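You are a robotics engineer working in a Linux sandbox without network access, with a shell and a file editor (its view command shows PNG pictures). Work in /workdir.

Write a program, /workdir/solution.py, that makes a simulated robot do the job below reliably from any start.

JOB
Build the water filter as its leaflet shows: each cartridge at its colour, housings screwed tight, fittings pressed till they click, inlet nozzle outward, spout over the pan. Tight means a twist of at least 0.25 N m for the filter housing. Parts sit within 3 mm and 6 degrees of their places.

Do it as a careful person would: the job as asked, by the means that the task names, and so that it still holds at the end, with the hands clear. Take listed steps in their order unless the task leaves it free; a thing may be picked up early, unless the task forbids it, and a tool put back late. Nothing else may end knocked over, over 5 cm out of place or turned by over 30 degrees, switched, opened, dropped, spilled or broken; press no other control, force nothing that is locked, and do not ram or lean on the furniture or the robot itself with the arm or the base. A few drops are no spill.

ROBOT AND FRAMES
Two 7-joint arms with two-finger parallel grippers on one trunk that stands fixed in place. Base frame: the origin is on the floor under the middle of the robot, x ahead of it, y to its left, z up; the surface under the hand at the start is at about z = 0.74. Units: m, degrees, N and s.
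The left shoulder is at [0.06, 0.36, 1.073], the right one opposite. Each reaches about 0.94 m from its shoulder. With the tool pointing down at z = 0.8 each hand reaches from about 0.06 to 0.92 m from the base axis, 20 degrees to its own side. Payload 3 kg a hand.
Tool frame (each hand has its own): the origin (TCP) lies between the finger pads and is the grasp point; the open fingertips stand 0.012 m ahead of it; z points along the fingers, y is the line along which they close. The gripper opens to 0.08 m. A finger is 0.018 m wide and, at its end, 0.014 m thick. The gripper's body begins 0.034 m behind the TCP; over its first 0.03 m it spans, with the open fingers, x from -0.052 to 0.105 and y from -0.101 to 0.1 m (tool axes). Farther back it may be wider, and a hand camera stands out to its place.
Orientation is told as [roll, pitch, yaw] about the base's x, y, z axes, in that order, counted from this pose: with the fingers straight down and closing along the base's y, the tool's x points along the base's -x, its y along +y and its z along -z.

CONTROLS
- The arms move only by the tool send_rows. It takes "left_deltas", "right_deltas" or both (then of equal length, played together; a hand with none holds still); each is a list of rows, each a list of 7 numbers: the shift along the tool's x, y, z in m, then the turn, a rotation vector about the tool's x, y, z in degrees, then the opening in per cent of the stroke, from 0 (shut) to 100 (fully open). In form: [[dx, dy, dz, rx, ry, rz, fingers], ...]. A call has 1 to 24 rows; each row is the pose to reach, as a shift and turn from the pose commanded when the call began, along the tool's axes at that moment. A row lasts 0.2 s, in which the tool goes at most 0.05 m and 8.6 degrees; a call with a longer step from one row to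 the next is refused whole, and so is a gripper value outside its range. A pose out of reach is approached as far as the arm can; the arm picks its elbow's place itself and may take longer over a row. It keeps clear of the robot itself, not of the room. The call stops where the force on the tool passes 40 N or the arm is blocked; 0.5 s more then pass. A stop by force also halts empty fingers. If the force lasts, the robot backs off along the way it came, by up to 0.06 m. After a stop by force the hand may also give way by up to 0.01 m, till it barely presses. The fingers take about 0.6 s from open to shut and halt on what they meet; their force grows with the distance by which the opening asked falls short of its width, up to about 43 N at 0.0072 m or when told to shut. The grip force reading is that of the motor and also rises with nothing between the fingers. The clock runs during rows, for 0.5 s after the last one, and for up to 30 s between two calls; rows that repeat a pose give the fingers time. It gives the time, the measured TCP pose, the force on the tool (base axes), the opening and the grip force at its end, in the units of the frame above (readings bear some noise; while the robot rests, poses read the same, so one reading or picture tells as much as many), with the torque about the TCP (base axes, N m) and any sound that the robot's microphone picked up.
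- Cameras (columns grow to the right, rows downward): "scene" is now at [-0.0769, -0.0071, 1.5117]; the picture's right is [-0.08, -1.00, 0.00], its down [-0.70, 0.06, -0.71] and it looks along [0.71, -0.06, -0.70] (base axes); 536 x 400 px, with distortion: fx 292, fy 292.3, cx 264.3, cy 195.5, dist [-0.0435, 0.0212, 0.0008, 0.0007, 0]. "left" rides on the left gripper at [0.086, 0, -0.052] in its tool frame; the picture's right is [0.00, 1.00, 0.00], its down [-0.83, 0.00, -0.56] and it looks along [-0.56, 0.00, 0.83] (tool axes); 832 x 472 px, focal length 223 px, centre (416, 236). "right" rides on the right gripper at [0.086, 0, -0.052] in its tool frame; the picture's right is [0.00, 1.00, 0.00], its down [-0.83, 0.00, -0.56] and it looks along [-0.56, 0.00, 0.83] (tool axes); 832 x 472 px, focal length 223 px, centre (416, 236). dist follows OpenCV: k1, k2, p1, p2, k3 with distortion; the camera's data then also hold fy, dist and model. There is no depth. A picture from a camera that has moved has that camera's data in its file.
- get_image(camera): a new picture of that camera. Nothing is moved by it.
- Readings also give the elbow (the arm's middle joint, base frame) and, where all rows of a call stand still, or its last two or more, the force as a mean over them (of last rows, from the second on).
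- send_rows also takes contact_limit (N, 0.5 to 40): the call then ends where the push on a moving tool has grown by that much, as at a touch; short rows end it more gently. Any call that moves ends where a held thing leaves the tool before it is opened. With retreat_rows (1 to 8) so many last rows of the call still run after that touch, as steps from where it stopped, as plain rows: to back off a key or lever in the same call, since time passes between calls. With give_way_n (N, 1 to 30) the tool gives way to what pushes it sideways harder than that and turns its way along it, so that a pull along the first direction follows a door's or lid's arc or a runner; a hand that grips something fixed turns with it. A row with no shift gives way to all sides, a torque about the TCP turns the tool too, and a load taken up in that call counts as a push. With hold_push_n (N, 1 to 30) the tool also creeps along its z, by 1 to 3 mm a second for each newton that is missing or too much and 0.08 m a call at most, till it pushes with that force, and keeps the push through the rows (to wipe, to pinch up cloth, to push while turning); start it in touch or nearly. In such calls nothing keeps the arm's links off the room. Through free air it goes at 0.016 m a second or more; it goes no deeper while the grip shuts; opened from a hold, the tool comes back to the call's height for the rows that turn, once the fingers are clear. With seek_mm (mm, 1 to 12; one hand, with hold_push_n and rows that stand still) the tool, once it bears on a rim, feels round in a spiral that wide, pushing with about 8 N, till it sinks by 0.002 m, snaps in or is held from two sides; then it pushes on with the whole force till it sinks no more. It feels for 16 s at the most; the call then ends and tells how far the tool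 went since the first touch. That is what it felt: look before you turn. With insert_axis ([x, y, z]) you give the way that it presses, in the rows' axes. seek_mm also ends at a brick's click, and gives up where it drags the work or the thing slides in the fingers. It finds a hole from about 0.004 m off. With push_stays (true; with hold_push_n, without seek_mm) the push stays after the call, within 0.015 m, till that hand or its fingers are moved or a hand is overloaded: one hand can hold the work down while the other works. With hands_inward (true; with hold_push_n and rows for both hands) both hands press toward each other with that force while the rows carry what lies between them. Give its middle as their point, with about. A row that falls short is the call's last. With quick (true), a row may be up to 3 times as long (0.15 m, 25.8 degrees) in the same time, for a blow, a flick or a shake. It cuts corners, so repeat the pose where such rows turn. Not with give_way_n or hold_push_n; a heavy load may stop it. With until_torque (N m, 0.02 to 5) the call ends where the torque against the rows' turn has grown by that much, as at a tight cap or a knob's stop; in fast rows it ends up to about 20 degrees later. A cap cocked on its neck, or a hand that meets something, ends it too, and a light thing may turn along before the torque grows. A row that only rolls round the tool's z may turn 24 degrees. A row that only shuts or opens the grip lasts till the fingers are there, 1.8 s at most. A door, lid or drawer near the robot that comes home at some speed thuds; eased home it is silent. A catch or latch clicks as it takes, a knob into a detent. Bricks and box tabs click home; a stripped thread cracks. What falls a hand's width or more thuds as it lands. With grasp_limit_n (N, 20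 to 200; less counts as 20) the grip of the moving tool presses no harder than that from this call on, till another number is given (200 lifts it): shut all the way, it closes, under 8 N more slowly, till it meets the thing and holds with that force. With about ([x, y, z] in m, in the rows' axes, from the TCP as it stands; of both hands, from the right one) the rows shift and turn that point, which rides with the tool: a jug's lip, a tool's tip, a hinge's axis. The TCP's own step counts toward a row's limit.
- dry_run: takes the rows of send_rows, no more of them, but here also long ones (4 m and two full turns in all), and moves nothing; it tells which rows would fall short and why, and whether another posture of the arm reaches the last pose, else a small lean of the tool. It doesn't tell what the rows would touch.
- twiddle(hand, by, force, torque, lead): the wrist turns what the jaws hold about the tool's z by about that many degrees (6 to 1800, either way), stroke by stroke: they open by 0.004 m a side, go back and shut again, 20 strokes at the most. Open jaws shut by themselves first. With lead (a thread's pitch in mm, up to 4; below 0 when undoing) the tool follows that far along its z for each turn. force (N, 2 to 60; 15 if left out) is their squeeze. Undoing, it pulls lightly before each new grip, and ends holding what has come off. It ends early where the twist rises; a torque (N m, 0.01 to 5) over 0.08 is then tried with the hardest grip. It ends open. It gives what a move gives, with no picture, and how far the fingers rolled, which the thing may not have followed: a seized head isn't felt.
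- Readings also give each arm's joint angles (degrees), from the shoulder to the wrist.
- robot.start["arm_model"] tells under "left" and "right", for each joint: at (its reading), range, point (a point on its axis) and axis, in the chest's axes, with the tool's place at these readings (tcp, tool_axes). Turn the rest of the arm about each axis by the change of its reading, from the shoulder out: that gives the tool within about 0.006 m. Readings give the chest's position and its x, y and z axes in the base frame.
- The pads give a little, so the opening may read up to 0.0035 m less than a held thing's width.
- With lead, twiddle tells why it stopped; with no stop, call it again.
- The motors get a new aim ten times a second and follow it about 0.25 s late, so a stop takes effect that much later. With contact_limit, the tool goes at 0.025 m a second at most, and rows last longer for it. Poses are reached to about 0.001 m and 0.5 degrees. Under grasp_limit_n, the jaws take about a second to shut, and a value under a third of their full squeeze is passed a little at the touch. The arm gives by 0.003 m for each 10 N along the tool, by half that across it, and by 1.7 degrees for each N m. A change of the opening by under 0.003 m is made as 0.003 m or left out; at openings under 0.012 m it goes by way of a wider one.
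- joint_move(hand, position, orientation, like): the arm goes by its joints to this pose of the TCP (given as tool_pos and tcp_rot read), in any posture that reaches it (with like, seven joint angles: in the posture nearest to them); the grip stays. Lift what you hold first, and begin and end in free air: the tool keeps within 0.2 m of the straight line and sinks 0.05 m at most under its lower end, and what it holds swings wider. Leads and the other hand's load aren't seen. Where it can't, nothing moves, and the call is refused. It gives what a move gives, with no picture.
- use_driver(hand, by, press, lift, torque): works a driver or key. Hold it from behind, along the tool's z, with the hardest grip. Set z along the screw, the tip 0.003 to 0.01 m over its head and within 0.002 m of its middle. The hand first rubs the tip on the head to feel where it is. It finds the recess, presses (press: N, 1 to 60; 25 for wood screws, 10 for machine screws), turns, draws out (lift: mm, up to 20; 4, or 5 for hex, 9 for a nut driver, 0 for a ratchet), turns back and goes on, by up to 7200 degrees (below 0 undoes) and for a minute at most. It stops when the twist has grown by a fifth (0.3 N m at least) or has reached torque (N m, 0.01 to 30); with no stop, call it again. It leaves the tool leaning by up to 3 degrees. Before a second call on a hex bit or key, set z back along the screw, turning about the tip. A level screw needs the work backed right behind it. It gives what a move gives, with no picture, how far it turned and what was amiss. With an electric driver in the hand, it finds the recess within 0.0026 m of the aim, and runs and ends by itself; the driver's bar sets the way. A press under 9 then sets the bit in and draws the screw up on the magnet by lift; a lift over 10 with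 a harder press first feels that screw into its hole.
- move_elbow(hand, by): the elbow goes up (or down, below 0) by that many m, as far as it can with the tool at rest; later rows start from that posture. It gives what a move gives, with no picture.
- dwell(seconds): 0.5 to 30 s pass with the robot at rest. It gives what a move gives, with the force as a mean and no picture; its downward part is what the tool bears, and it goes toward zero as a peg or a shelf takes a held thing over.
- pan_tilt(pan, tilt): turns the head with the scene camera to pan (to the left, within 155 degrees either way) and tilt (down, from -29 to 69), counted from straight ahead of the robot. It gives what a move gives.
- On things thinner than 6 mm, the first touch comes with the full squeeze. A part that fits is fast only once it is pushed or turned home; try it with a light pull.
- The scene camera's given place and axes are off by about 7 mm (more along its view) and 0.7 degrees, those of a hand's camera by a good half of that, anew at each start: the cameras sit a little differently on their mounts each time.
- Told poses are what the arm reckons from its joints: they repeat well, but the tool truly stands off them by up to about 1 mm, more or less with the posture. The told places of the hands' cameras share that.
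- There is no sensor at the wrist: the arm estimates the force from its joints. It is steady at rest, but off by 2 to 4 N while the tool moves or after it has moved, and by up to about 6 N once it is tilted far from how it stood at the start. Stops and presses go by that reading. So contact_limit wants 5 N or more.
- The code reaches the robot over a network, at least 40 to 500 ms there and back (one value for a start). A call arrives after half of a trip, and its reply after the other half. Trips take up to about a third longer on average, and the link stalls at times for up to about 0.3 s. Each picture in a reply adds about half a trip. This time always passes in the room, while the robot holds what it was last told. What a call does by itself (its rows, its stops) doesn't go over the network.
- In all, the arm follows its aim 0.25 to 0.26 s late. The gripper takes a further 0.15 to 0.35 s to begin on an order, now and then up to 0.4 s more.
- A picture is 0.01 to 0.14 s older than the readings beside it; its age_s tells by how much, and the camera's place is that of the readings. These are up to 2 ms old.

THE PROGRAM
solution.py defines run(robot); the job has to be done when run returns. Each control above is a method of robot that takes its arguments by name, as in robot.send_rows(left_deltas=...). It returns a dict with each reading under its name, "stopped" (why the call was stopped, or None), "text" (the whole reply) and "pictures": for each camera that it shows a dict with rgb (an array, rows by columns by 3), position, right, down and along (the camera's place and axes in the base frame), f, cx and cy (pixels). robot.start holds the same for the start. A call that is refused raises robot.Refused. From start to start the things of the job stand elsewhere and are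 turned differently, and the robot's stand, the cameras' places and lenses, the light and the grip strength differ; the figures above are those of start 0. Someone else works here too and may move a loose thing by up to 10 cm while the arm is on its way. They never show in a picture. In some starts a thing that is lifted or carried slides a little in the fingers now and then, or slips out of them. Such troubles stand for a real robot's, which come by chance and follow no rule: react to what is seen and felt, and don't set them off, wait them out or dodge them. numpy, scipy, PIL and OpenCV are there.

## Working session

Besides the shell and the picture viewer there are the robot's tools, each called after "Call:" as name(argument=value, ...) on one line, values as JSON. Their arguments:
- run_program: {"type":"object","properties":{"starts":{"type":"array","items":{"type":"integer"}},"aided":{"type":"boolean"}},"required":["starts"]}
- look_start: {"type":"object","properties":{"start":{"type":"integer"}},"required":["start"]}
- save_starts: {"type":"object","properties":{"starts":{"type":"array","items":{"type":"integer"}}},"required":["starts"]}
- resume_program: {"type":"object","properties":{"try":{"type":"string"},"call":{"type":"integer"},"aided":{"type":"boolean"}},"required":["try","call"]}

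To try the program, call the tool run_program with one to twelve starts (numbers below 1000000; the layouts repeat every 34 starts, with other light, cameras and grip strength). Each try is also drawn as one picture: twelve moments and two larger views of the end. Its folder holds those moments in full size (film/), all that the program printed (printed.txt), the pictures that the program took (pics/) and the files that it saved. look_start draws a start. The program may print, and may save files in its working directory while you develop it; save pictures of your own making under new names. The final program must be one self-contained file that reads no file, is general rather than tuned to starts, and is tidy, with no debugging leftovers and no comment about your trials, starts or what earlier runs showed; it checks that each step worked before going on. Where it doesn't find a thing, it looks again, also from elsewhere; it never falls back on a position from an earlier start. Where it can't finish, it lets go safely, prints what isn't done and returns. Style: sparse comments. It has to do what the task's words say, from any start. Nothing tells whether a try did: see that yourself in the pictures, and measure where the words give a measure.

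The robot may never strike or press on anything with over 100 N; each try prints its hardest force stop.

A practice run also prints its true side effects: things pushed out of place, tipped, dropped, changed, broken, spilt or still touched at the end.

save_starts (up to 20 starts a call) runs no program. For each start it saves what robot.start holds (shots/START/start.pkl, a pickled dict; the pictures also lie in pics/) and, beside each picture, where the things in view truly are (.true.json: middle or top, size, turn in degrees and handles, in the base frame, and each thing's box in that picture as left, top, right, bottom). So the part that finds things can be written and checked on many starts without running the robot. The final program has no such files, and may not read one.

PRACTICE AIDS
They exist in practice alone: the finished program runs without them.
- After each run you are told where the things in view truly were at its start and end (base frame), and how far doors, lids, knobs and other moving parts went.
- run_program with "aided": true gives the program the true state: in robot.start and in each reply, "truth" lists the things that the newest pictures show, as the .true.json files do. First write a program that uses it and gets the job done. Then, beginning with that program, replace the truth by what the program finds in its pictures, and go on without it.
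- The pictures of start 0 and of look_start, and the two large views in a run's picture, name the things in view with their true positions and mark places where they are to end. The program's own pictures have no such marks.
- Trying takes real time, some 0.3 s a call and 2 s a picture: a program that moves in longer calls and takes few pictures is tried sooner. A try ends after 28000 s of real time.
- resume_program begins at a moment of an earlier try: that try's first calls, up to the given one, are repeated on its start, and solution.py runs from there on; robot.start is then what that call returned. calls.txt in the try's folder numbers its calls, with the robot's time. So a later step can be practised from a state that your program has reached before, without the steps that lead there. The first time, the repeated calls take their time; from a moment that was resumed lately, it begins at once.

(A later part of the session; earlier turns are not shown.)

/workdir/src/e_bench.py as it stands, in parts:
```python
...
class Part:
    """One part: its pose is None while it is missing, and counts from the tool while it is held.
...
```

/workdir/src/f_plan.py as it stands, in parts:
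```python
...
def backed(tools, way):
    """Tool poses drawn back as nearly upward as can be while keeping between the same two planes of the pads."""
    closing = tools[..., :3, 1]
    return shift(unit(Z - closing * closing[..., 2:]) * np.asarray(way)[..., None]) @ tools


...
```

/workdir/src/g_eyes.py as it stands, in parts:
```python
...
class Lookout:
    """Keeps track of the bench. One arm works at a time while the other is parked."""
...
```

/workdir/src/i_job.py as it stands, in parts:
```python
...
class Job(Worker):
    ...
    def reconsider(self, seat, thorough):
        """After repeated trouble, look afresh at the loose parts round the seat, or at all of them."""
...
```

```bash
cd /workdir; ls; wc -l src/*.py; cat dev/b.sh
```

```text
dev
pics
runs
shots
solution.py
src
start0
   236 src/a_geom.py
   167 src/b_models.py
   407 src/c_vision.py
   281 src/d_arm.py
    86 src/e_bench.py
   164 src/f_plan.py
   195 src/g_eyes.py
   213 src/h_hands.py
   255 src/i_job.py
  2004 total
#!/bin/bash
# b.sh 'python settings'  -> solution.py with dev hooks
cd /workdir; cat src/[a-z]_*.py dev/hooks.py > solution.py; echo "$1" >> solution.py; python -c "import ast;ast.parse(open('solution.py').read())"
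```

```bash
cd /workdir
cat src/i_job.py
```

```text
# The leaflet's steps, and the way through them.


class Seat:
    """Where a part belongs. Counted from there in mm, it comes in from entry, is in below inside, and is let go of at hold.

    The shut hand may sink lower than that.
    """

    def __init__(self, kind, at, z, entry, inside, snaps=False, hold=0, yaws=(0,)):
        self.kind, self.pose, self.snaps, self.yaws = kind, kind.standing(*at, z), snaps, np.array(yaws)
        self.entry, self.inside, self.hold = entry / 1e3, inside / 1e3, hold / 1e3
        self.sink = 0.015 if kind is RING else 0.0012 * snaps

    def targets(self):
        return np.vstack([self.kind.alike(pose) for pose in lifted(self.pose, self.hold) @ turn(Z, self.yaws)])

    def misfit(self, part):
        """How far a part is beside and above this seat, and by how many degrees it is askew."""
        offset = place(part.pose) - place(self.pose)
        return norm(offset[:2]), offset[2], mismatch(self.kind, self.targets(), part.pose)[1].min()

    def has(self, part):
        """Whether the part is in this seat, though maybe not home."""
        limits = 0.003 + self.kind.radius / 6, min(self.entry, 0.02), 6 if self.kind is ELBOW and not part.fast else 20
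        return np.all(np.less(self.misfit(part), (0.018, 0.02, 35) if self.kind is RING else limits))

    def is_home(self, part, slack):
        if self.snaps or self.kind is HOUSING and not part.fast:
            return part.fast
        limits = 0.0025, min(0.004, self.entry / 2), max(3, np.degrees(0.002 / self.kind.radius))
        return np.all(np.less(self.misfit(part), np.multiply(limits, slack + (part.fast and not self.hold))))


STEPS = [[Seat(LINK, (-50, 92), 782.3, 11, 5, True), Seat(LINK, (-50, 26), 782.3, 11, 5, True), Seat(SIEVE, (-50, 150), 779.5, 16, 5)],
         [Seat(STOPPER, (-50, -24), 782.3, 11, 6, True), Seat(VALVE, (-50, -66), 781.5, 12, 7.5, True), Seat(ELBOW, (-50, 150), 780, 27, 8, True)],
         [Seat(COLLAR, (45, -135), 779.5, 20, 12), Seat(KNOB, (-50, -66), 803, 13.5, 7, True), Seat(PAN, (-40, -135), 779.7, 7, 2.2)],
         [*[Seat(RING, at, 779.5, 30, 30, hold=28) for at in BOSSES], Seat(GRID, (-40, -135), 782, 17.5, 4)],
         [Seat(kind, at, 791.3, 19.5, 6) for kind, at in zip(CARTRIDGES, BOSSES)],
         [Seat(HOUSING, at, 783.5, 106, 12, hold=7.5) for at in BOSSES],
         [Seat(SPOUT, (45, -135), 782.2, 17, 4, True)]]
SPOUT_STAND = Seat(SPOUT, (154.7, -184.8), 751, 18.5, 5.5, yaws=range(0, 360, 15))
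STAGES = 'direct', 'stand', 'fetch'
PAN_FRAME = np.array([-0.04, -0.135, 0.78])
SPOTS = np.array([PAN_FRAME, *itertools.product((-0.16, -0.23), np.arange(-0.36, 0.5, 0.06), [TABLE])])


class Job(Worker):
    def where(self, part):
        return self.arm.pose @ part.pose if part.held else part.pose

    def resting(self, part, seat, poses, extra=0.0):
        """Free places on a level top for a part turned like these poses, with costs. Large parts await their turn at the sides."""
        kind, others, waits = part.kind, self.bench.known(part)[len(FIXED):], part.kind is not seat.kind
        turned = (turn(Z, np.arange(0, 360, 30))[:, None] @ frame(poses[:, :3, :3])).reshape(-1, 4, 4)
        turned = lifted(turned, 0.0003 - apply(turned, kind.cloud.points)[..., 2].min(1))
        upright, way = (abs(turned[:, 2, 2]) > 0.95).all(), norm((SPOTS - place(self.where(part)))[:, :2])
        costs = 2 * way + 3 * norm(SPOTS - place(seat.pose)) + waits * (3 * (kind in LARGE) * (abs(SPOTS[:, 1]) < 0.28) + 5 * (way < 0.08))
        costs[0] = costs.min() if upright and kind.radius < 0.036 and not waits else np.inf
        costs[distance(others + BOARD[:1], SPOTS + Z * 0.02) < min(kind.radius, 0.055) + 0.005] = np.inf
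        costs += 30 * np.maximum(kind.radius + 0.04 - distance(others + ROOM[1:], SPOTS), 0)
        best = np.argsort(costs)[:3]
        targets = (shift(SPOTS[best])[:, None] @ turned).reshape(-1, 4, 4)
        costs = np.repeat(costs[best] - costs.min(), len(turned)) + np.resize(extra, len(targets))
        costs += 0.7 * (1 + targets[:, 0, 2]) * (not upright)
        free = kind.cloud.clearance(targets, others + BOARD[:1] + ROOM[1:]) > 0.012
        targets, costs = targets[free], costs[free]
        if upright:
            return targets, costs
        return np.vstack([lifted(targets, drop) for drop in (0, 0.004, 0.009)]), np.concatenate([costs, costs + 1, costs + 2.5])

    def direct(self, part, seat, obstacles):
        """A plan that takes the part to its seat in one go."""
        plan = abs(part.pose[2, 2]) > 0.9 and Planner(part, obstacles, self.arms, 22).best(seat.targets(), 0, 3, seat.sink)
        return plan or Planner(part, obstacles, self.arms).best(seat.targets(), 0, 1, seat.sink)

    def stand(self, part, seat, obstacles):
        """A plan that stands the part up where there is room to take it from above."""
        if part.kind is SPOUT:
            return seat.kind is SPOUT and not SPOUT_STAND.has(part) and self.direct(part, SPOUT_STAND, obstacles)
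        goals = self.resting(part, seat, np.array([SAME, turn(X, 180)][:1 + part.kind.ends]))
        plan = abs(part.pose[2, 2]) > 0.9 and Planner(part, obstacles, self.arms, 22).best(*goals)
        return plan or Planner(part, obstacles, self.arms).best(*goals)

    def fetch(self, part, seat, obstacles):
        """A plan that lays the part on its side on the front of the table, or so nearly that it tips over by itself."""
        kind, up = part.kind, part.pose[2, :3]
        if abs(up[2]) > 0.7:
            sides = (kind.flat, -kind.flat) if kind.turns else circle(1, 1, 8)
            slants = (0,) if kind in LARGE else (0, 0.5)
            poses = np.array([swing(unit(side + slant * up), Z) for slant in slants for side in sides])
            extra = 3 * abs(poses[:, 2, 2]) + 3 * (kind is SPOUT) * (poses[:, 2, 1] > 0)
            return Planner(part, obstacles, self.arms).best(*self.resting(part, seat, poses, extra))
        goals = self.resting(part, seat, kind.levelled(part.pose)[None])
        plan = Planner(part, obstacles, self.arms, 55).best(*goals)
        if not (plan and plan.cost < 4.5):
            return Planner(part, obstacles, self.arms, 55, rough=True).best(*goals) or plan
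        return plan

    def stages(self, part, seat):
        """The stages that would bring a part on toward the seat, or out of the way if it isn't its turn."""
        upright = part.pose[2, 2] > 0.7 or part.kind.ends and part.pose[2, 2] < -0.7
        if part.kind is not seat.kind:
            return STAGES[1:] if upright or part.kind in LARGE else STAGES[2:]
        return STAGES[:1] if part.stage == 'stand' and upright else STAGES[:2] if part.stage == 'fetch' else STAGES

    def best_move(self, parts, seat, without=(), more=()):
        """A good plan of the earliest stage that has one, or else the cheapest; as if some parts were gone, or more solids there."""
        plans = []
        for k, stage in enumerate(STAGES):
            for part in (p for p in parts if stage in self.stages(p, seat)):
                plan = getattr(self, stage)(part, seat, self.bench.known(part, *without) + list(more))
                if plan:
                    plan.cost, plan.stage = plan.cost + 4 * k, stage
                    plans.append(plan)
            if any(plan.cost < 4 * k + 8 for plan in plans):
                break
        return min(plans, key=lambda plan: plan.cost, default=None)

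    def make_room(self, parts, seat, depth=0):
        """A plan that moves aside something that keeps the hand from these parts, or from the seat."""
        points = np.array([place(p.pose) + Z * 0.04 for p in parts] + [place(seat.pose)])
        near = sorted(self.bench.loose(*parts), key=lambda other: distance(other.solids(), points).min())[:6]
        if not self.best_move(parts, seat, near):
            return None
        suspects = next(([other] for other in near if self.best_move(parts, seat, [other])), near[:3])
        plan = next(filter(None, (self.best_move([other], seat) for other in suspects)), None)
        return plan or not depth and self.make_room(suspects[:1], seat, 1)

    def in_the_way(self, parts, seat):
        """Loose parts that lie on the seat, or that would be shut in behind the filter once it stands tall."""
        loose = self.bench.loose(*parts)
        yield from (p for p in loose if seat.kind.cloud.clearance(seat.pose, p.solids())[0] < 0.002)
        tall = [solid for later in STEPS[5] for solid in moved(later.pose, HOUSING.solids)]
        for part in (p for p in loose if seat.kind in CARTRIDGES and p.kind in (HOUSING, SPOUT) and p.pose[0, 3] > 0.08):
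            if abs(part.pose[1, 3]) < 0.3 and not SPOUT_STAND.has(part) and not self.best_move([part], seat, self.bench.loose(), tall):
                yield part

    def move(self, parts, seat):
        """Take one of the parts a stage nearer to the seat, or first what is in the way."""
        choices = itertools.chain(([other] for other in self.in_the_way(parts, seat)), [parts])
        plan = next(filter(None, (self.best_move(some, seat) or self.make_room(some, seat) for some in choices)), None)
        if not plan:
            for part in parts:
                part.lose()
            raise Trouble(f"the {seat.kind.name} can't be got at")
        self.take(plan)
        plan.part.stage = plan.stage
        if plan.stage == 'direct':
            self.insert(seat)
        elif plan.stage == 'stand' and plan.part.kind is SPOUT:
            self.insert(SPOUT_STAND)
        else:
            self.set_down(*plan.goals)

    def advance(self, seat, slack):
        """Do the next thing toward filling a seat."""
        for part in self.bench.missing():
            if part.last is not None and part.pose is None:
                self.search(part)
                part.last = None
        parts = [p for p in self.bench.loose() if p.kind is seat.kind]
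        part = next((p for p in parts if seat.has(p)), None)
        if not parts:
            self.search(self.bench.missing(seat.kind)[0])
        elif not part:
            self.move(parts, seat)
        elif seat.is_home(part, slack):
            part.seat = seat
            self.review(seat)
        elif seat.kind is HOUSING and part.pushes < 4:
            self.screw(seat, part)
        elif seat.kind is RING and part.pushes < 4 and seat.misfit(part)[0] > (0.003, 0.001)[part.pushes % 2] and seat.misfit(part)[1] > 0.005:
            self.centre(seat, part)
        elif part.pushes < (5 if seat.kind is RING else 2 * seat.snaps):
            self.press(seat, part)
        else:
            self.move([part], seat)

    def review(self, seat):
        """Before the housings go on and at the end, see that what only rests in its seat is still there."""
        kinds = CARTRIDGES if seat.kind in CARTRIDGES else [PAN, GRID] * (seat.kind is SPOUT)
        parts = [p for p in self.bench.placed() if p.seat and p.kind in kinds]
        if parts and len(parts) == len(kinds):
            middle = np.mean([place(p.pose) for p in parts], 0)
            self.audit(self.observe(middle, 0.04 * len(parts), 2, [], *parts), parts)

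    def recover(self, seat=None):
        """Put down what is held, on a stand, on a free place or else right below, and go up."""
        arm = self.arm
        for remedy in range(0 if seat else 2, 4):
            try:
                pose = arm.load and arm.load.kind.levelled(self.where(arm.load))
                if arm.load and remedy == 0 and arm.load.kind is SPOUT and pose[2, 2] > 0.7:
                    self.insert(SPOUT_STAND)
                elif arm.load and remedy == 1:
                    self.set_down(*self.resting(arm.load, seat, pose[None]))
                elif arm.load and remedy > 1:
                    arm.slide(lifted(arm.pose, TABLE - arm.pose[2, 3]), 0.004, contact_limit=5)
                    self.release().lose()
                if not arm.load:
                    return arm.escape(self.obstacles())
            except Trouble:
                continue

    def reconsider(self, seat, thorough):
        """After repeated trouble, look afresh at the loose parts round the seat, or at all of them."""
        self.park()
        for part in self.bench.loose():
            if thorough:
                part.lose()
            elif norm(place(part.pose) - place(seat.pose)) < part.kind.radius + 0.07:
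                self.study(part)
        if thorough:
            self.survey()

    def empty_seats(self):
        """The seats that are still to be filled, step by step."""
        filled = [part.seat for part in self.bench.parts]
        return list(filter(None, ([seat for seat in step if seat not in filled] for step in STEPS)))

    def build(self):
        tries, troubles = collections.Counter(), collections.Counter()
        while self.empty_seats():
            seat = min(self.empty_seats()[0], key=lambda seat: tries[seat] // 12)
            tries[seat] += 1
            if tries[seat] > 36:
                raise Trouble(f"the {seat.kind.name} can't be fitted")
            try:
                if troubles[seat] >= 4:
                    troubles[seat] = 0
                    self.reconsider(seat, tries[seat] > 10)
                self.advance(seat, 1 + max(tries[seat] - 5, 0) / 12)
            except (Trouble, ValueError):
                troubles[seat] += 1
                self.recover(seat)


def run(robot):
    job = Job(robot)
    try:
        job.begin(robot)
        job.build()
    except Trouble as trouble:
        print('Stopped:', trouble)
    finally:
        job.recover()
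    try:
        job.park()
    except Trouble:
        print("The arm couldn't be drawn back.")
    if job.empty_seats():
        print('Not fitted:', ', '.join(seat.kind.name for step in job.empty_seats() for seat in step))
```

```bash
cd /workdir; cat src/h_hands.py src/g_eyes.py
```

```text
# Taking parts, setting them down and fastening them.

PROBES = np.array([(0, 0), (1.2, 0), (-1.2, 0), (0, 1.1), (0, -1.1), (2.3, 0), (-2.3, 0), (1.3, 1.3), (-1.3, -1.3), (1.3, -1.3), (-1.3, 1.3)]) / 1e3
PUSHES = (20, 27, 34)
TIGHT = (LINK, SIEVE, STOPPER, VALVE, KNOB)
# For pressing from above: the opening on the way down, the opening at work, and how far below the part's top the fingertips are.
TOPS = {LINK: (0.022, 0.022, 0), RING: (0.046, 0.046, 0), VALVE: (0.026, 0.0085, 0.0103), SPOUT: (0.03, 0, 0.047)}


class Worker(Lookout):
    def take(self, plan):
        part, arm = plan.part, self.use(plan.arm)
        before, obstacles = part.pose, self.obstacles()
        hover = backed(before @ plan.tool, 0.04)
        part.failed.append(hover)
        arm.rise(obstacles)
        arm.grip(plan.gap)
        if not arm.fly(hover, plan.posture, obstacles, 0.93):
            raise Trouble('there is no free way')
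        views = [arm.look()]
        self.audit(views, [p for p in self.bench.loose() if p.kind in LARGE])
        arm.glide(hover, obstacles)
        views.append(arm.look())
        part.failed.pop()
        studied, part.studied = part.studied, False
        if not (self.locate(part, views, True) or studied) or np.any(np.array(mismatch(part.kind, before, part.pose)) > (0.008, 14)):
            self.study(part, views[:1])
            raise Trouble(f'the {part.kind.name} lies otherwise than it seemed')
        grasp = frame((spin(Z * rotvec(part.pose @ inverse(before))[2]) @ hover)[:3, :3], place(part.pose @ plan.tool))
        as_it_lay = self.close_on(plan, grasp)
        if not arm.slide(lifted(arm.pose, 0.008), 0.002, contact_limit=10):
            arm.slide(grasp, 0.002, contact_limit=5)
            self.release().fast = True
            part.failed.append(grasp)
            raise Trouble(f'the {part.kind.name} holds against a pull')
        arm.glide(lifted(arm.pose, 0.032), self.obstacles())
        self.inspect(as_it_lay)

    def close_on(self, plan, grasp):
        """Go down and shut the fingers; how the part lay between them before."""
        part, arm, obstacles = plan.part, plan.arm, self.obstacles()
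        grasps = backed(grasp, np.arange(5) * 0.0005)
        room = hand_clearance(grasps, plan.gap, obstacles, 0.0003)
        if room.max() < -0.0007:
            raise Trouble('there is no room for the fingers')
        grasp = grasps[(room - 0.2 * np.arange(5) * 0.0005).argmax()]
        part.failed.append(grasp)
        arm.glide(backed(grasp, 0.04), obstacles)
        arm.glide((lifted if part.kind is RING else backed)(grasp, 0.004), obstacles)
        if part.kind is RING:
            short = arm.lower(grasp, 5)
            # With a slanted hand, the finger that rests inside the ring sinks as it shuts.
            arm.slide(lifted(arm.pose, max(abs(grasp[2, 1]) * (plan.gap - 0.005) / 2 - 0.0005, 0)), 0.002)
        else:
            arm.slide(grasp, 0.001, contact_limit=7)
            short = abs(arm.pose[2, 3] - grasp[2, 3])
        if short > 0.0028:
            raise Trouble('the fingers have met something')
        arm.grip(0)
        skew = norm(rotvec(plan.tool @ inverse(plan.closed)))
        if not -0.0038 < arm.gap - plan.width < 0.002 + skew * part.kind.radius:
            arm.grip(plan.gap)
            raise Trouble(f'the fingers have missed the {part.kind.name}')
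        held = as_it_lay = inverse(arm.pose) @ part.pose
        if arm.gap - plan.width < 0.002:
            # The pads centre and square what they hold, but leave it as it lay within their plane.
            ideal = inverse(plan.closed)
            held = ideal @ plan.tool @ held
            held = nudge(ideal, np.r_[place(held) - place(ideal), rotvec(held @ inverse(ideal))] * (1, 0, 1, 0, 1, 0))
        arm.hold(part, held)
        part.failed.pop()
        part.fast, part.pushes = False, 0
        return as_it_lay

    def carry(self, targets, extra, height, sink=0.0):
        """Bring the held part to that height above the best of the targets; that target."""
        arm, obstacles = self.arm, self.obstacles()
        tools = targets @ inverse(arm.load.pose)
        room = way_off(tools, np.full(len(tools), arm.gap), obstacles, sink)
        costs = extra + comfort(tools[:, 2, 2]) + np.where(room > -0.0025, np.minimum(room_cost(room), 3), np.inf)
        return targets[arm.reach(tools, costs, obstacles, height)]

    def release(self):
        """Open as wide as there is room for, and draw back the clearest way."""
        arm, part = self.arm, self.arm.let_go()
        part.trust = 0.3 * (mismatch(part.kind, part.kind.levelled(part.pose), part.pose)[1] < 8)
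        gaps = np.minimum(0.08, arm.gap + np.array([0.026, 0.018, 0.012, 0.008, 0.0045]))
        free = hand_clearance(np.array([arm.pose] * len(gaps)), gaps, self.obstacles(part)) > 0.001
        arm.grip(gaps[free.argmax() if free.any() and part.kind is not RING else -1])
        back = -arm.pose[:3, 2]
        legs = [shift(np.outer(np.linspace(0.004, 0.045, 10), way)) @ arm.pose for way in (Z, unit(Z + back), back)]
        arm.glide(max(legs, key=lambda leg: arm.clearance(leg, self.obstacles(), 0.003).sum())[-1], self.obstacles())
        return part

    def set_down(self, targets, extra):
        tool = self.carry(targets, extra, 0.012) @ inverse(self.arm.load.pose)
        self.arm.lower(tool, 5)
        self.check(self.release(), True)

    def enter(self, seat, target, forces):
        """Feel for the way into the seat, round where it is seen to be; the tool's pose for the part at home, and how far above that it is."""
        arm, height = self.arm, seat.entry
        for look in sorted({seat.entry, min(seat.entry, 0.03)}, reverse=True):
            if not arm.slide(lifted(target @ inverse(arm.load.pose), look + 0.006), 0.005, contact_limit=6):
                raise Trouble(f'the {seat.kind.name} has met something above its seat')
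            self.register([self.inspect()], place(target))
            height = look
        across, tries = unit(np.cross(arm.pose[:3, 1], Z)), 2
        for a, b in PROBES:
            tool = shift(a * across + b * np.cross(Z, across)) @ target @ inverse(arm.load.pose)
            arm.slide(lifted(tool, height + 0.003), 0.004)
            for force in forces:
                height = arm.lower(tool, force)
                if height < 0.003:
                    break
            if height > seat.entry + 0.002:
                raise Trouble(f'the {seat.kind.name} has met something above its seat')
            if tries and seat.kind in TIGHT and seat.inside <= height < seat.entry - 0.004:
                (tool, height), tries = self.wriggle(tool, height, force), tries - 1
            if height < seat.inside:
                return tool, height
            arm.slide(lifted(arm.pose, 0.003), 0.004)
        raise Trouble(f"the {seat.kind.name} doesn't go in")

    def wriggle(self, tool, height, force):
        """Tilt a part that sticks halfway about its lower end; the tool's pose with which it goes deepest, and how high it stays."""
        arm, tried = self.arm, [(tool, height)]
        end = place(tool @ arm.load.pose) - Z * arm.load.kind.middle
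        for tilt in (3.5, -3.5, 7, -7, None):
            trial = min(tried, key=lambda t: t[1])[0] if tilt is None else about(end, turn(tool[:3, 1], tilt)) @ tool
            arm.slide(lifted(arm.pose, max(height + 0.002 - tried[-1][1], 0.0005)), 0.004)
            arm.slide(lifted(trial, max(height + 0.002, tried[-1][1])), 0.004)
            tried.append((trial, arm.lower(trial, force)))
            if tried[-1][1] < max(0.003, height - 0.0028):
                break
        return tried[-1]

    def insert(self, seat):
        arm, part, clicks = self.arm, self.arm.load, self.arm.clicks
        target = lifted(self.carry(seat.targets(), 0, seat.entry - seat.hold + 0.008, seat.sink), -seat.hold)
        firm = seat.snaps and norm(place(inverse(part.pose))[:2]) < 0.012
        tool, height = self.enter(seat, target, (6, 12, 20) if firm else (6, 10) if seat.snaps else (5,))
        for force in PUSHES if firm else ():
            if arm.clicks == clicks:
                arm.lower(tool, force)
        self.release()
        part.fast = arm.clicks > clicks if seat.snaps else height < 0.002 and not seat.hold
        if seat.snaps and part.fast:
            part.pose = target
        else:
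            part.pose = lifted(seat.pose, 0.003) if part.kind is RING else part.pose
            self.check(part)

    def come_over(self, part, point, yaws, gap):
        """Bring the tool straight above a point of a seated part; its pose at that point."""
        arm = self.use(self.handy(point))
        arm.rise(self.obstacles(), point[2] + 0.04)
        arm.grip(gap)
        tools = shift(point) @ turn(Z, yaws) @ DOWN
        costs = room_cost(way_in(tools, np.full(len(tools), gap), self.obstacles(part)) + 0.001)
        return tools[arm.reach(tools, costs, self.obstacles(), 0.035)]

    def press(self, seat, part):
        """Press a part home from above: a link on both caps, the valve and a ring on their shoulders, the spout by its pipe."""
        wide, gap, below = TOPS.get(part.kind, (0, 0, 0))
        yaws = np.arange(0, 360, 180 if part.kind in (LINK, SPOUT) else 30)
        tool = self.come_over(part, place(seat.pose) + Z * (part.kind.middle - below + 0.012), yaws, wide)
        arm, clicks, part.pushes = self.arm, self.arm.clicks, part.pushes + 1
        self.register([arm.look()], place(seat.pose))
        arm.glide(lifted(tool, max(part.pose[2, 3] - seat.pose[2, 3], 0) + 0.004), self.obstacles())
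        arm.grip(gap)
        for force in PUSHES if seat.snaps else (10,):
            if arm.clicks == clicks:
                arm.lower(tool, force)
        part.fast = arm.clicks > clicks
        arm.grip(wide)
        arm.slide(lifted(tool, below + 0.03))
        if part.fast:
            part.pose = part.kind.nearest(seat.pose, part.pose)
        else:
            self.check(part)

    def centre(self, seat, part):
        """Sweep a ring that lies across its boss to the middle."""
        offset = (place(part.pose) - place(seat.pose)) * (1, 1, 0)
        yaws = np.degrees(np.arctan2(offset[1], offset[0])) + np.array([90, 270, 75, 105, 255, 285])
        tool = self.come_over(part, place(seat.pose) + offset / 2 + Z * 0.015, yaws, 0.08)
        arm, part.pushes = self.arm, part.pushes + 1
        arm.slide(tool, 0.003, contact_limit=6)
        arm.opening = 0.056
        arm.slide(shift(-offset / 2) @ arm.pose, 0.001, contact_limit=8)
        arm.grip(0.07)
        arm.slide(lifted(arm.pose, 0.04))
        part.pose = lifted(seat.pose, 0.006)
        self.check(part)

    def screw(self, seat, part):
        """Turn a housing by its cap till the twist rises; one that has seized too high is undone first."""
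        cap = place(part.pose) + Z * (HOUSING.middle - 0.007)
        tool = self.come_over(part, np.r_[(cap + place(seat.pose))[:2] / 2, cap[2]], np.arange(0, 360, 15), 0.072)
        arm, part.pushes = self.arm, part.pushes + 1
        if not arm.slide(tool, 0.003, contact_limit=8):
            raise Trouble('the fingers have met the housing')
        if part.fast:
            arm.call('twiddle', hand=arm.side, by=-450, force=30, torque=0.8, lead=-3)
        arm.call('twiddle', hand=arm.side, by=1200, force=20, torque=0.45, lead=3)
        part.fast = 'twist at the wrist rose' in arm.text
        part.pose = lifted(part.pose, max(arm.pose[2, 3] - tool[2, 3], seat.pose[2, 3] - part.pose[2, 3]))
        arm.grip(0.072)
        arm.glide(lifted(arm.pose, 0.035), self.obstacles())
        self.check(part)


# Looking about with both arms. A survey pose is the tool's place in mm, its yaw and its pitch.

SURVEY = {'left': [(-44, 51, 935, 0, 9), (23, 126, 969, -60, 0), (50, 301, 958, 0, 14), (128, 294, 939, -170, 34), (128, 81, 909, 180, 34)],
          'right': [(-64, -52, 935, 0, 9), (-17, -147, 970, 60, 0), (-58, -281, 923, 0, 19), (118, -325, 950, 170, 34), (148, -122, 960, 180, 35)]}
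OUTSKIRTS = {'left': [(0, 470, 930, 0, 25), (-200, 400, 930, 30, 30), (-210, 200, 920, 0, 30), (-150, 30, 920, -60, 30)],
             'right': [(-170, -480, 930, 0, 25), (-200, -330, 930, -30, 30), (-210, -170, 920, 0, 30), (-150, -30, 920, 60, 30)]}


class Lookout:
    """Keeps track of the bench. One arm works at a time while the other is parked."""

    def __init__(self, robot):
        self.arms, self.bench = [Arm(robot, side) for side in ('left', 'right')], Bench()
        self.arm = self.arms[1]

    def obstacles(self, *without):
        return self.bench.known(*without) + [solid for arm in self.arms if arm is not self.arm for solid in arm.solids()]

    def park(self):
        rests = self.arm.anchor @ shift(REST * (1, self.arm.sign, 1) + np.outer((0, 0.05, 0.1), X)) @ DOWN
        self.arm.rise(self.obstacles())
        self.arm.reach(rests, np.arange(3), self.obstacles() + self.bench.unsure())

    def use(self, arm):
        if arm is not self.arm:
            self.park()
            self.arm = arm
        return arm

    def handy(self, point):
        return min(self.arms, key=lambda arm: max(0.76, norm(apply(arm.anchor, arm.pivots[0]) - point)) + 0.01 * (arm is not self.arm))

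    def tour(self, arm, stops):
        views = []
        self.use(arm).rise(self.obstacles())
        arm.grip(0.08)
        for *at, yaw, pitch in stops[arm.side]:
            obstacles = self.obstacles() + self.bench.unsure()
            tools = lifted(shift(np.array(at) / 1e3) @ turn(Z, yaw) @ turn(Y, pitch) @ DOWN, np.arange(4) * 0.025)
            try:
                arm.reach(tools, np.where(arm.clearance(tools, obstacles) > 0.012, np.arange(4), np.inf), obstacles)
                views.append(arm.look())
            except Trouble:
                arm.rise(self.obstacles())
        return views

    def begin(self, robot):
        """Find the base, calibrate both cameras on it and take stock."""
        base, match = find_base([View(arm, robot.start['pictures'][arm.side]) for arm in self.arms])
        for back in (0.1, -0.05) if match < 0.6 else ():
            for arm in self.arms:
                arm.slide(shift(0.55 - back, 0.22 * arm.sign, 1.1) @ DOWN)
            base, match = max(find_base([arm.look() for arm in self.arms]), (base, match), key=lambda found: found[1])
        if match < 0.4:
            raise Trouble("the filter's base isn't to be seen")
        for arm in self.arms:
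            arm.anchor = inverse(base)
        views = []
        for arm in self.arms:
            for _ in range(3):
                own = self.tour(arm, SURVEY)
                if len(own) > 2 and calibrate(arm, own) > 0.5:
                    break
            views += own
        self.bench.take_stock(views)
        if self.bench.missing():
            self.bench.take_stock(views + [view for arm in self.arms[::-1] for view in self.tour(arm, OUTSKIRTS)])

    def survey(self):
        self.bench.take_stock([view for arm in self.arms for stops in (SURVEY, OUTSKIRTS) for view in self.tour(arm, stops)])

    def observe(self, centre, size, count, views=(), *without):
        """Views of a place from several sides, beginning with the given ones."""
        arm, views = self.use(self.handy(centre)), list(views)
        obstacles = self.obstacles() + self.bench.unsure()
        while len(views) < count:
            eyes = [place(view.pose) for view in views]
            arm.reach(*viewpoints(arm, centre, size, self.bench.known(*without), obstacles, eyes), obstacles)
            views.append(arm.look())
        return views

    def register(self, views, point):
        """Correct the working arm's anchor for the place it is at by the marks in view; or both for good, if the base has slid."""
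        arm, cover = self.arm, self.bench.known()[len(FIXED):] + SLAB + MOUNTS
        cover += moved(arm.pose, arm.load.solids()) if arm.load else []
        arm.anchor = arm.datum
        pairs = [(Window(view, cover, np.array([0.04, 0, 0.78]), 0.2), MARKS) for view in views if view.arm is arm]
        pairs = [pair for pair in pairs if not pair[0].empty]
        if pairs:
            cameras = inverse(np.array([window.pose for window, _ in pairs]))
            slid = lambda x: shift(x[:3]) @ about(point, spin(Z * x[3]))
            fit = lambda size, reaches: align(pairs, lambda x: cameras @ slid(x), (size, size, 1e-6, 2.5 * size), reaches)
            x, edges = fit(0.001, (3, 2.5, 2, 1.5))
            if edges.sum() < 0.6 * len(edges):
                far, more = fit(0.008, (10, 8, 6, 4, 3, 2, 1.5))
                if more.sum() > max(100, (max(edges.mean(), 0.45) + 0.12) * len(more)):
                    for each in self.arms:
                        each.anchor = each.datum = inverse(slid(far)) @ each.datum
                    return
            if edges.sum() > max(30, 0.4 * len(edges)):
                arm.anchor = inverse(slid(x)) @ arm.datum

    def locate(self, part, views, resting):
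        """Fit a part afresh near where it should be; False if it isn't to be seen there."""
        search = Search(part.kind, views, self.bench.known(part), place(part.pose), 0.02)
        size = min(0.005, part.kind.radius / 4)
        starts = nudge(part.pose, RANDOM.normal(0, 1, (400, 6)) * np.repeat([size, size / part.kind.radius], 3))
        found = search.best(starts, [part.pose], part.trust)
        fit = found and (search.rested(found) if resting else found)
        if not found or all(f.quality < 0.4 and f.edges < 0.55 for f in (found, fit)):
            return False
        part.settle(found, part.kind.nearest(fit.pose, part.pose))
        return True

    def study(self, part, views=(), resting=True):
        """Look at a part from four sides with an open mind; it goes missing if it isn't there."""
        part.trust, part.studied = 0.0, True
        self.arm.rise(self.obstacles())
        with contextlib.suppress(Trouble):
            if self.locate(part, self.observe(place(part.pose), part.kind.radius, 4, views, part), resting):
                return
        self.arm.escape(self.obstacles())
        part.lose()
        raise Trouble(f"the {part.kind.name} isn't where it was")

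    def check(self, part, resting=False):
        """See where a part has come to be: from where the hand is and from another side, or else from all sides."""
        views = [self.arm.look()]
        with contextlib.suppress(Trouble):
            views = self.observe(place(part.pose), part.kind.radius, 2, views, part)
            if not resting:
                self.register(views, place(part.pose))
            if self.locate(part, views, resting):
                return
        self.study(part, views[1:], resting)

    def audit(self, views, parts):
        """Make sure that these parts are still where they were."""
        gone = []
        for part in parts:
            search = Search(part.kind, views, self.bench.known(part), place(part.pose), 0.01)
            found = search.refine(part.pose, reaches=(3, 2, 1.5)) if search.windows else None
            if found and found.seen > 0.6 * len(search.windows) and found.edges < 0.25 and found.fill < 0.05:
                gone.append(part)
        for part in gone:
            part.lose()
        if gone:
            raise Trouble('things have been moved')

    def inspect(self, *rivals):
        """Fit the held part in the fingers. One view hardly tells depth, so the likely ways for it to move come first."""
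        arm, part, view = self.arm, self.arm.load, self.arm.look()
        prior, (_, closing, ahead) = arm.pose @ part.pose, arm.pose[:3, :3].T
        search = Search(part.kind, [view], self.bench.known(), place(prior), 0.03, loose=False)
        if not search.windows:
            return view
        across, down = np.cross(unit(place(prior) - place(view.pose)), closing), closing * closing[2] - Z
        guesses = [(across * mm, 0.012 * mm * mm) for mm in (0, 1.5, -1.5, 3, -3)]
        guesses += [(way * mm, doubt) for way, doubt in ((down, 0.1), (ahead, 0.16)) for mm in (3, 6, 9, 13, 17)]
        guesses = [(shift(step / 1e3) @ prior, doubt) for step, doubt in guesses]
        guesses += [(arm.pose @ pose, 0.1) for pose in rivals if mismatch(part.kind, pose, part.pose)[1] > 5]
        found = [search.refine(pose, (5e-4, 3e-4, 5e-4, 0.008, 0.012, 0.008), arm.pose) for pose, _ in guesses]
        best = found[np.argmax([1.5 * f.edges + 0.5 * f.fill - doubt for f, (_, doubt) in zip(found, guesses)])]
        if best.edges < 0.5:
            doubt = lambda poses: 0.5 * norm(rotvec(poses @ inverse(prior))) + 15 * norm(place(poses) - place(prior))
            steps = RANDOM.normal(0, 1, (1500, 6)) * (0.003, 0.0003, 0.004, 0.06, 0.3, 0.1)
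            trials = arm.pose @ shift(steps[:, :3]) @ spin(steps[:, 3:]) @ part.pose
            for trial in (prior, *trials[np.argsort(doubt(trials) - search.merit(trials))[:5]]):
                other = search.refine(trial, (0.001, 4e-4, 0.001, 0.03, 0.06, 0.04), arm.pose)
                if other.edges - doubt(other.pose) > best.edges - doubt(best.pose) + 0.06 and other.fill > best.fill - 0.1:
                    best = other
        if best.edges > 0.28:
            part.pose = inverse(arm.pose) @ best.pose
        elif best.fill < 0.3 and best.seen > 0.3:
            raise Trouble(f"the {part.kind.name} isn't to be seen in the fingers")
        return view

    def search(self, part):
        """Look for a missing part: round where it was, then over the whole bench, then closely from place to place."""
        kind, wanted = part.kind, len(self.bench.missing(part.kind))
        places = [] if part.last is None else [place(part.last)[:2]]
        places += [None, *itertools.product((0.16, 0.02), (-0.32, -0.16, 0, 0.16, 0.32))]
        for at in places:
            if at is None:
                self.bench.vacant += [] if part.last is None else [Solid(part.last, [0.012] * 3, '')]
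                self.survey()
            else:
                views = self.observe(np.array([min(at[0], 0.17), at[1], 0.77]), 0.08, 3)
                for least in (0.58, 0.47):
                    self.bench.sweep(kind, views, [(middle - 0.17, middle + 0.17) for middle in at], 3, least)
            if len(self.bench.missing(kind)) < wanted:
                return
        self.bench.vacant = []
```

```bash
cd /workdir; dev/b.sh 'TROUBLES=15'; cat dev/hooks.py | head -80; df -h /workdir | tail -1; du -sh runs; nproc; free -g | head -2
```

```text
# ---- development hooks (not part of the solution) ----
import pickle, time as _time, traceback as _tb, io as _io, os as _os
LOG = open('log.txt', 'w')
_S = dict(calls=0, t='0', views=0, t0=_time.time(), note='', ck=0)
KINDS = {k.name: k for k in LARGE + SMALL}
SEATS = [s for step in STEPS for s in step]
def log(*a):
    LOG.write(' '.join(str(x) for x in a) + '\n'); LOG.flush()
def mm(T): return '(%.1f %.1f %.1f)' % tuple(place(T) * 1e3)
def tilt(T): return '%.0f' % angle(T[:3, 2], Z)
def clock(): return f"[c{_S['calls']} t{_S['t']} r{_time.time() - _S['t0']:.0f} u{_time.process_time():.0f}]"
class _Robot:
    def __init__(s, robot): s.r, s.start, s.Refused = robot, robot.start, robot.Refused
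    def __getattr__(s, name):
        def f(**k):
            out = getattr(s.r, name)(**k); _S['calls'] += 1; _S['t'] = out.get('time_s', _S['t']); _S['reply'] = out; return out
        return f
def wrap(cls, name):
    def deco(f):
        old = getattr(cls, name); setattr(cls, name, lambda *a, **k: f(old, *a, **k))
    return deco
@wrap(Arm, 'call')
def _(old, self, control, aim=None, **k):
    try:
        return old(self, control, aim, **k)
    finally:
        keep = [l for l in self.text.split('\n') if l.strip() and not (l.startswith(('left_', 'right_', 'chest', 'head', 'time_s')) or 'joints allow' in l or 'stops so far' in l)]
        keep = [l.replace('the force on the tool changed by as much as was asked', 'touch').split('; the commanded pose')[0] for l in keep]
        o = {a: b for a, b in k.items() if not a.endswith('deltas') and a not in ('hand', 'position', 'orientation', 'like', 'seconds')}
        e = f" dq={np.abs(np.degrees(self.q) - k['like']).max():.0f}" if control == 'joint_move' else ''
        log(f"    c{_S['calls']} {_S['t']} {self.side[0]} {control[:5]} {o or ''} p={mm(self.pose)} F={np.round(_S['reply'].get(self.side + '_contact_force', 0)).tolist()} gap={self.gap * 1e3:.1f}{e} {'! ' + str(keep) if keep else ''}")
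@wrap(Arm, 'look')
def _(old, arm):
    v = old(arm); _S['views'] += 1; v.n = _S['views']
    d = dict(png=cv2.imencode('.png', v.rgb)[1], lens=v.lens, tool=v.tool, gap=v.gap, anchor=arm.anchor, mount=arm.mount, balance=arm.balance, side=arm.side,
             parts=[(p.kind.name, p.pose, p.held) for p in _S['job'].bench.parts], truth=_S['reply'].get('truth'), call=_S['calls'])
    pickle.dump(d, open(f'v{v.n:03d}.pkl', 'wb')); return v
@wrap(Arm, 'lower')
def _(old, arm, goal, force):
    h = old(arm, goal, force); log(f'   lower {force} N -> {h * 1e3:.1f} clicks {arm.clicks} xy {((place(arm.pose) - place(goal))[:2] * 1e3).round(1)}'); return h
@wrap(Search, 'best')
def _(old, s, *a):
    f = _S['found'] = old(s, *a); return f
@wrap(Search, 'refine')
def _(old, s, *a, **k):
    f = old(s, *a, **k); _S.setdefault('refined', []).append((s.kind, f)); del _S['refined'][:-24]; return f
def sight(f): return f'q {f.quality:.2f} e {f.edges:.2f} f {f.fill:.2f} s {f.seen:.1f} lead {f.lead:.2f}' if f else 'none'
@wrap(Lookout, 'locate')
def _(old, job, part, views, resting):
    b = part.pose; ok = old(job, part, views, resting)
    log(f"  LOCATE v{[v.n for v in views]} {part.kind.name} {mm(b)} -> {mm(part.pose) + ' tilt ' + tilt(part.pose) + ' turn %.1f' % mismatch(part.kind, b, part.pose)[1] if ok else 'LOST'} {sight(_S['found'])}")
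    return ok
@wrap(Lookout, 'inspect')
def _(old, job, *r):
    part = job.arm.load; b = part.pose; _S['refined'] = []
    try: return old(job, *r)
    finally:
        if part.held:
            T = job.arm.pose @ part.pose; fs = [f for _, f in _S['refined']]; k = int(np.argmin([abs(f.pose - T).max() for f in fs])) if fs else 0
            log(f"  INHAND v{_S['views']} {mm(b)} d {((place(part.pose) - place(b)) * 1e3).round(1)} r {np.degrees(rotvec(part.pose @ inverse(b))).round(1)} #{k} {sight(fs[k]) if fs else ''}")
@wrap(Lookout, 'audit')
def _(old, job, views, parts):
    _S['refined'] = []
    try: old(job, views, parts)
    finally: log(f'   audit v{views[0].n}', *[f'{k.name[:4]} {f.edges:.2f}/{f.fill:.2f}/{f.seen:.1f}' for k, f in _S['refined']])
_align = align
def align(*a):
    x, e = _align(*a); _S['align'] = (x, e); return x, e
@wrap(Lookout, 'register')
def _(old, job, views, point):
    d = job.arm.datum; old(job, views, point); x, e = _S['align']; a = job.arm
    log(f"   register {((apply(d @ inverse(a.anchor), point) - point)[:2] * 1e3).round(1)} {rotvec(d @ inverse(a.anchor))[2] * 1e3:.1f} n {len(e)} e {e.mean() if len(e) else 0:.2f}{' SLID' if a.datum is not d else ''}")
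_calibrate = calibrate
def calibrate(arm, views):
    e = _calibrate(arm, views); log('CALIBRATE', arm.side, len(views), round(e, 2), mm(inverse(arm.anchor))); return e
@wrap(Bench, 'sweep')
def _(old, bench, kind, views, *a):
    was = bench.missing(kind); old(bench, kind, views, *a)
/dev/vda        252G  6.9G   75G   9% /
5.3G	runs
2
               total        used        free      shared  buff/cache   available
Mem:               3           0           3           0           0           3
```

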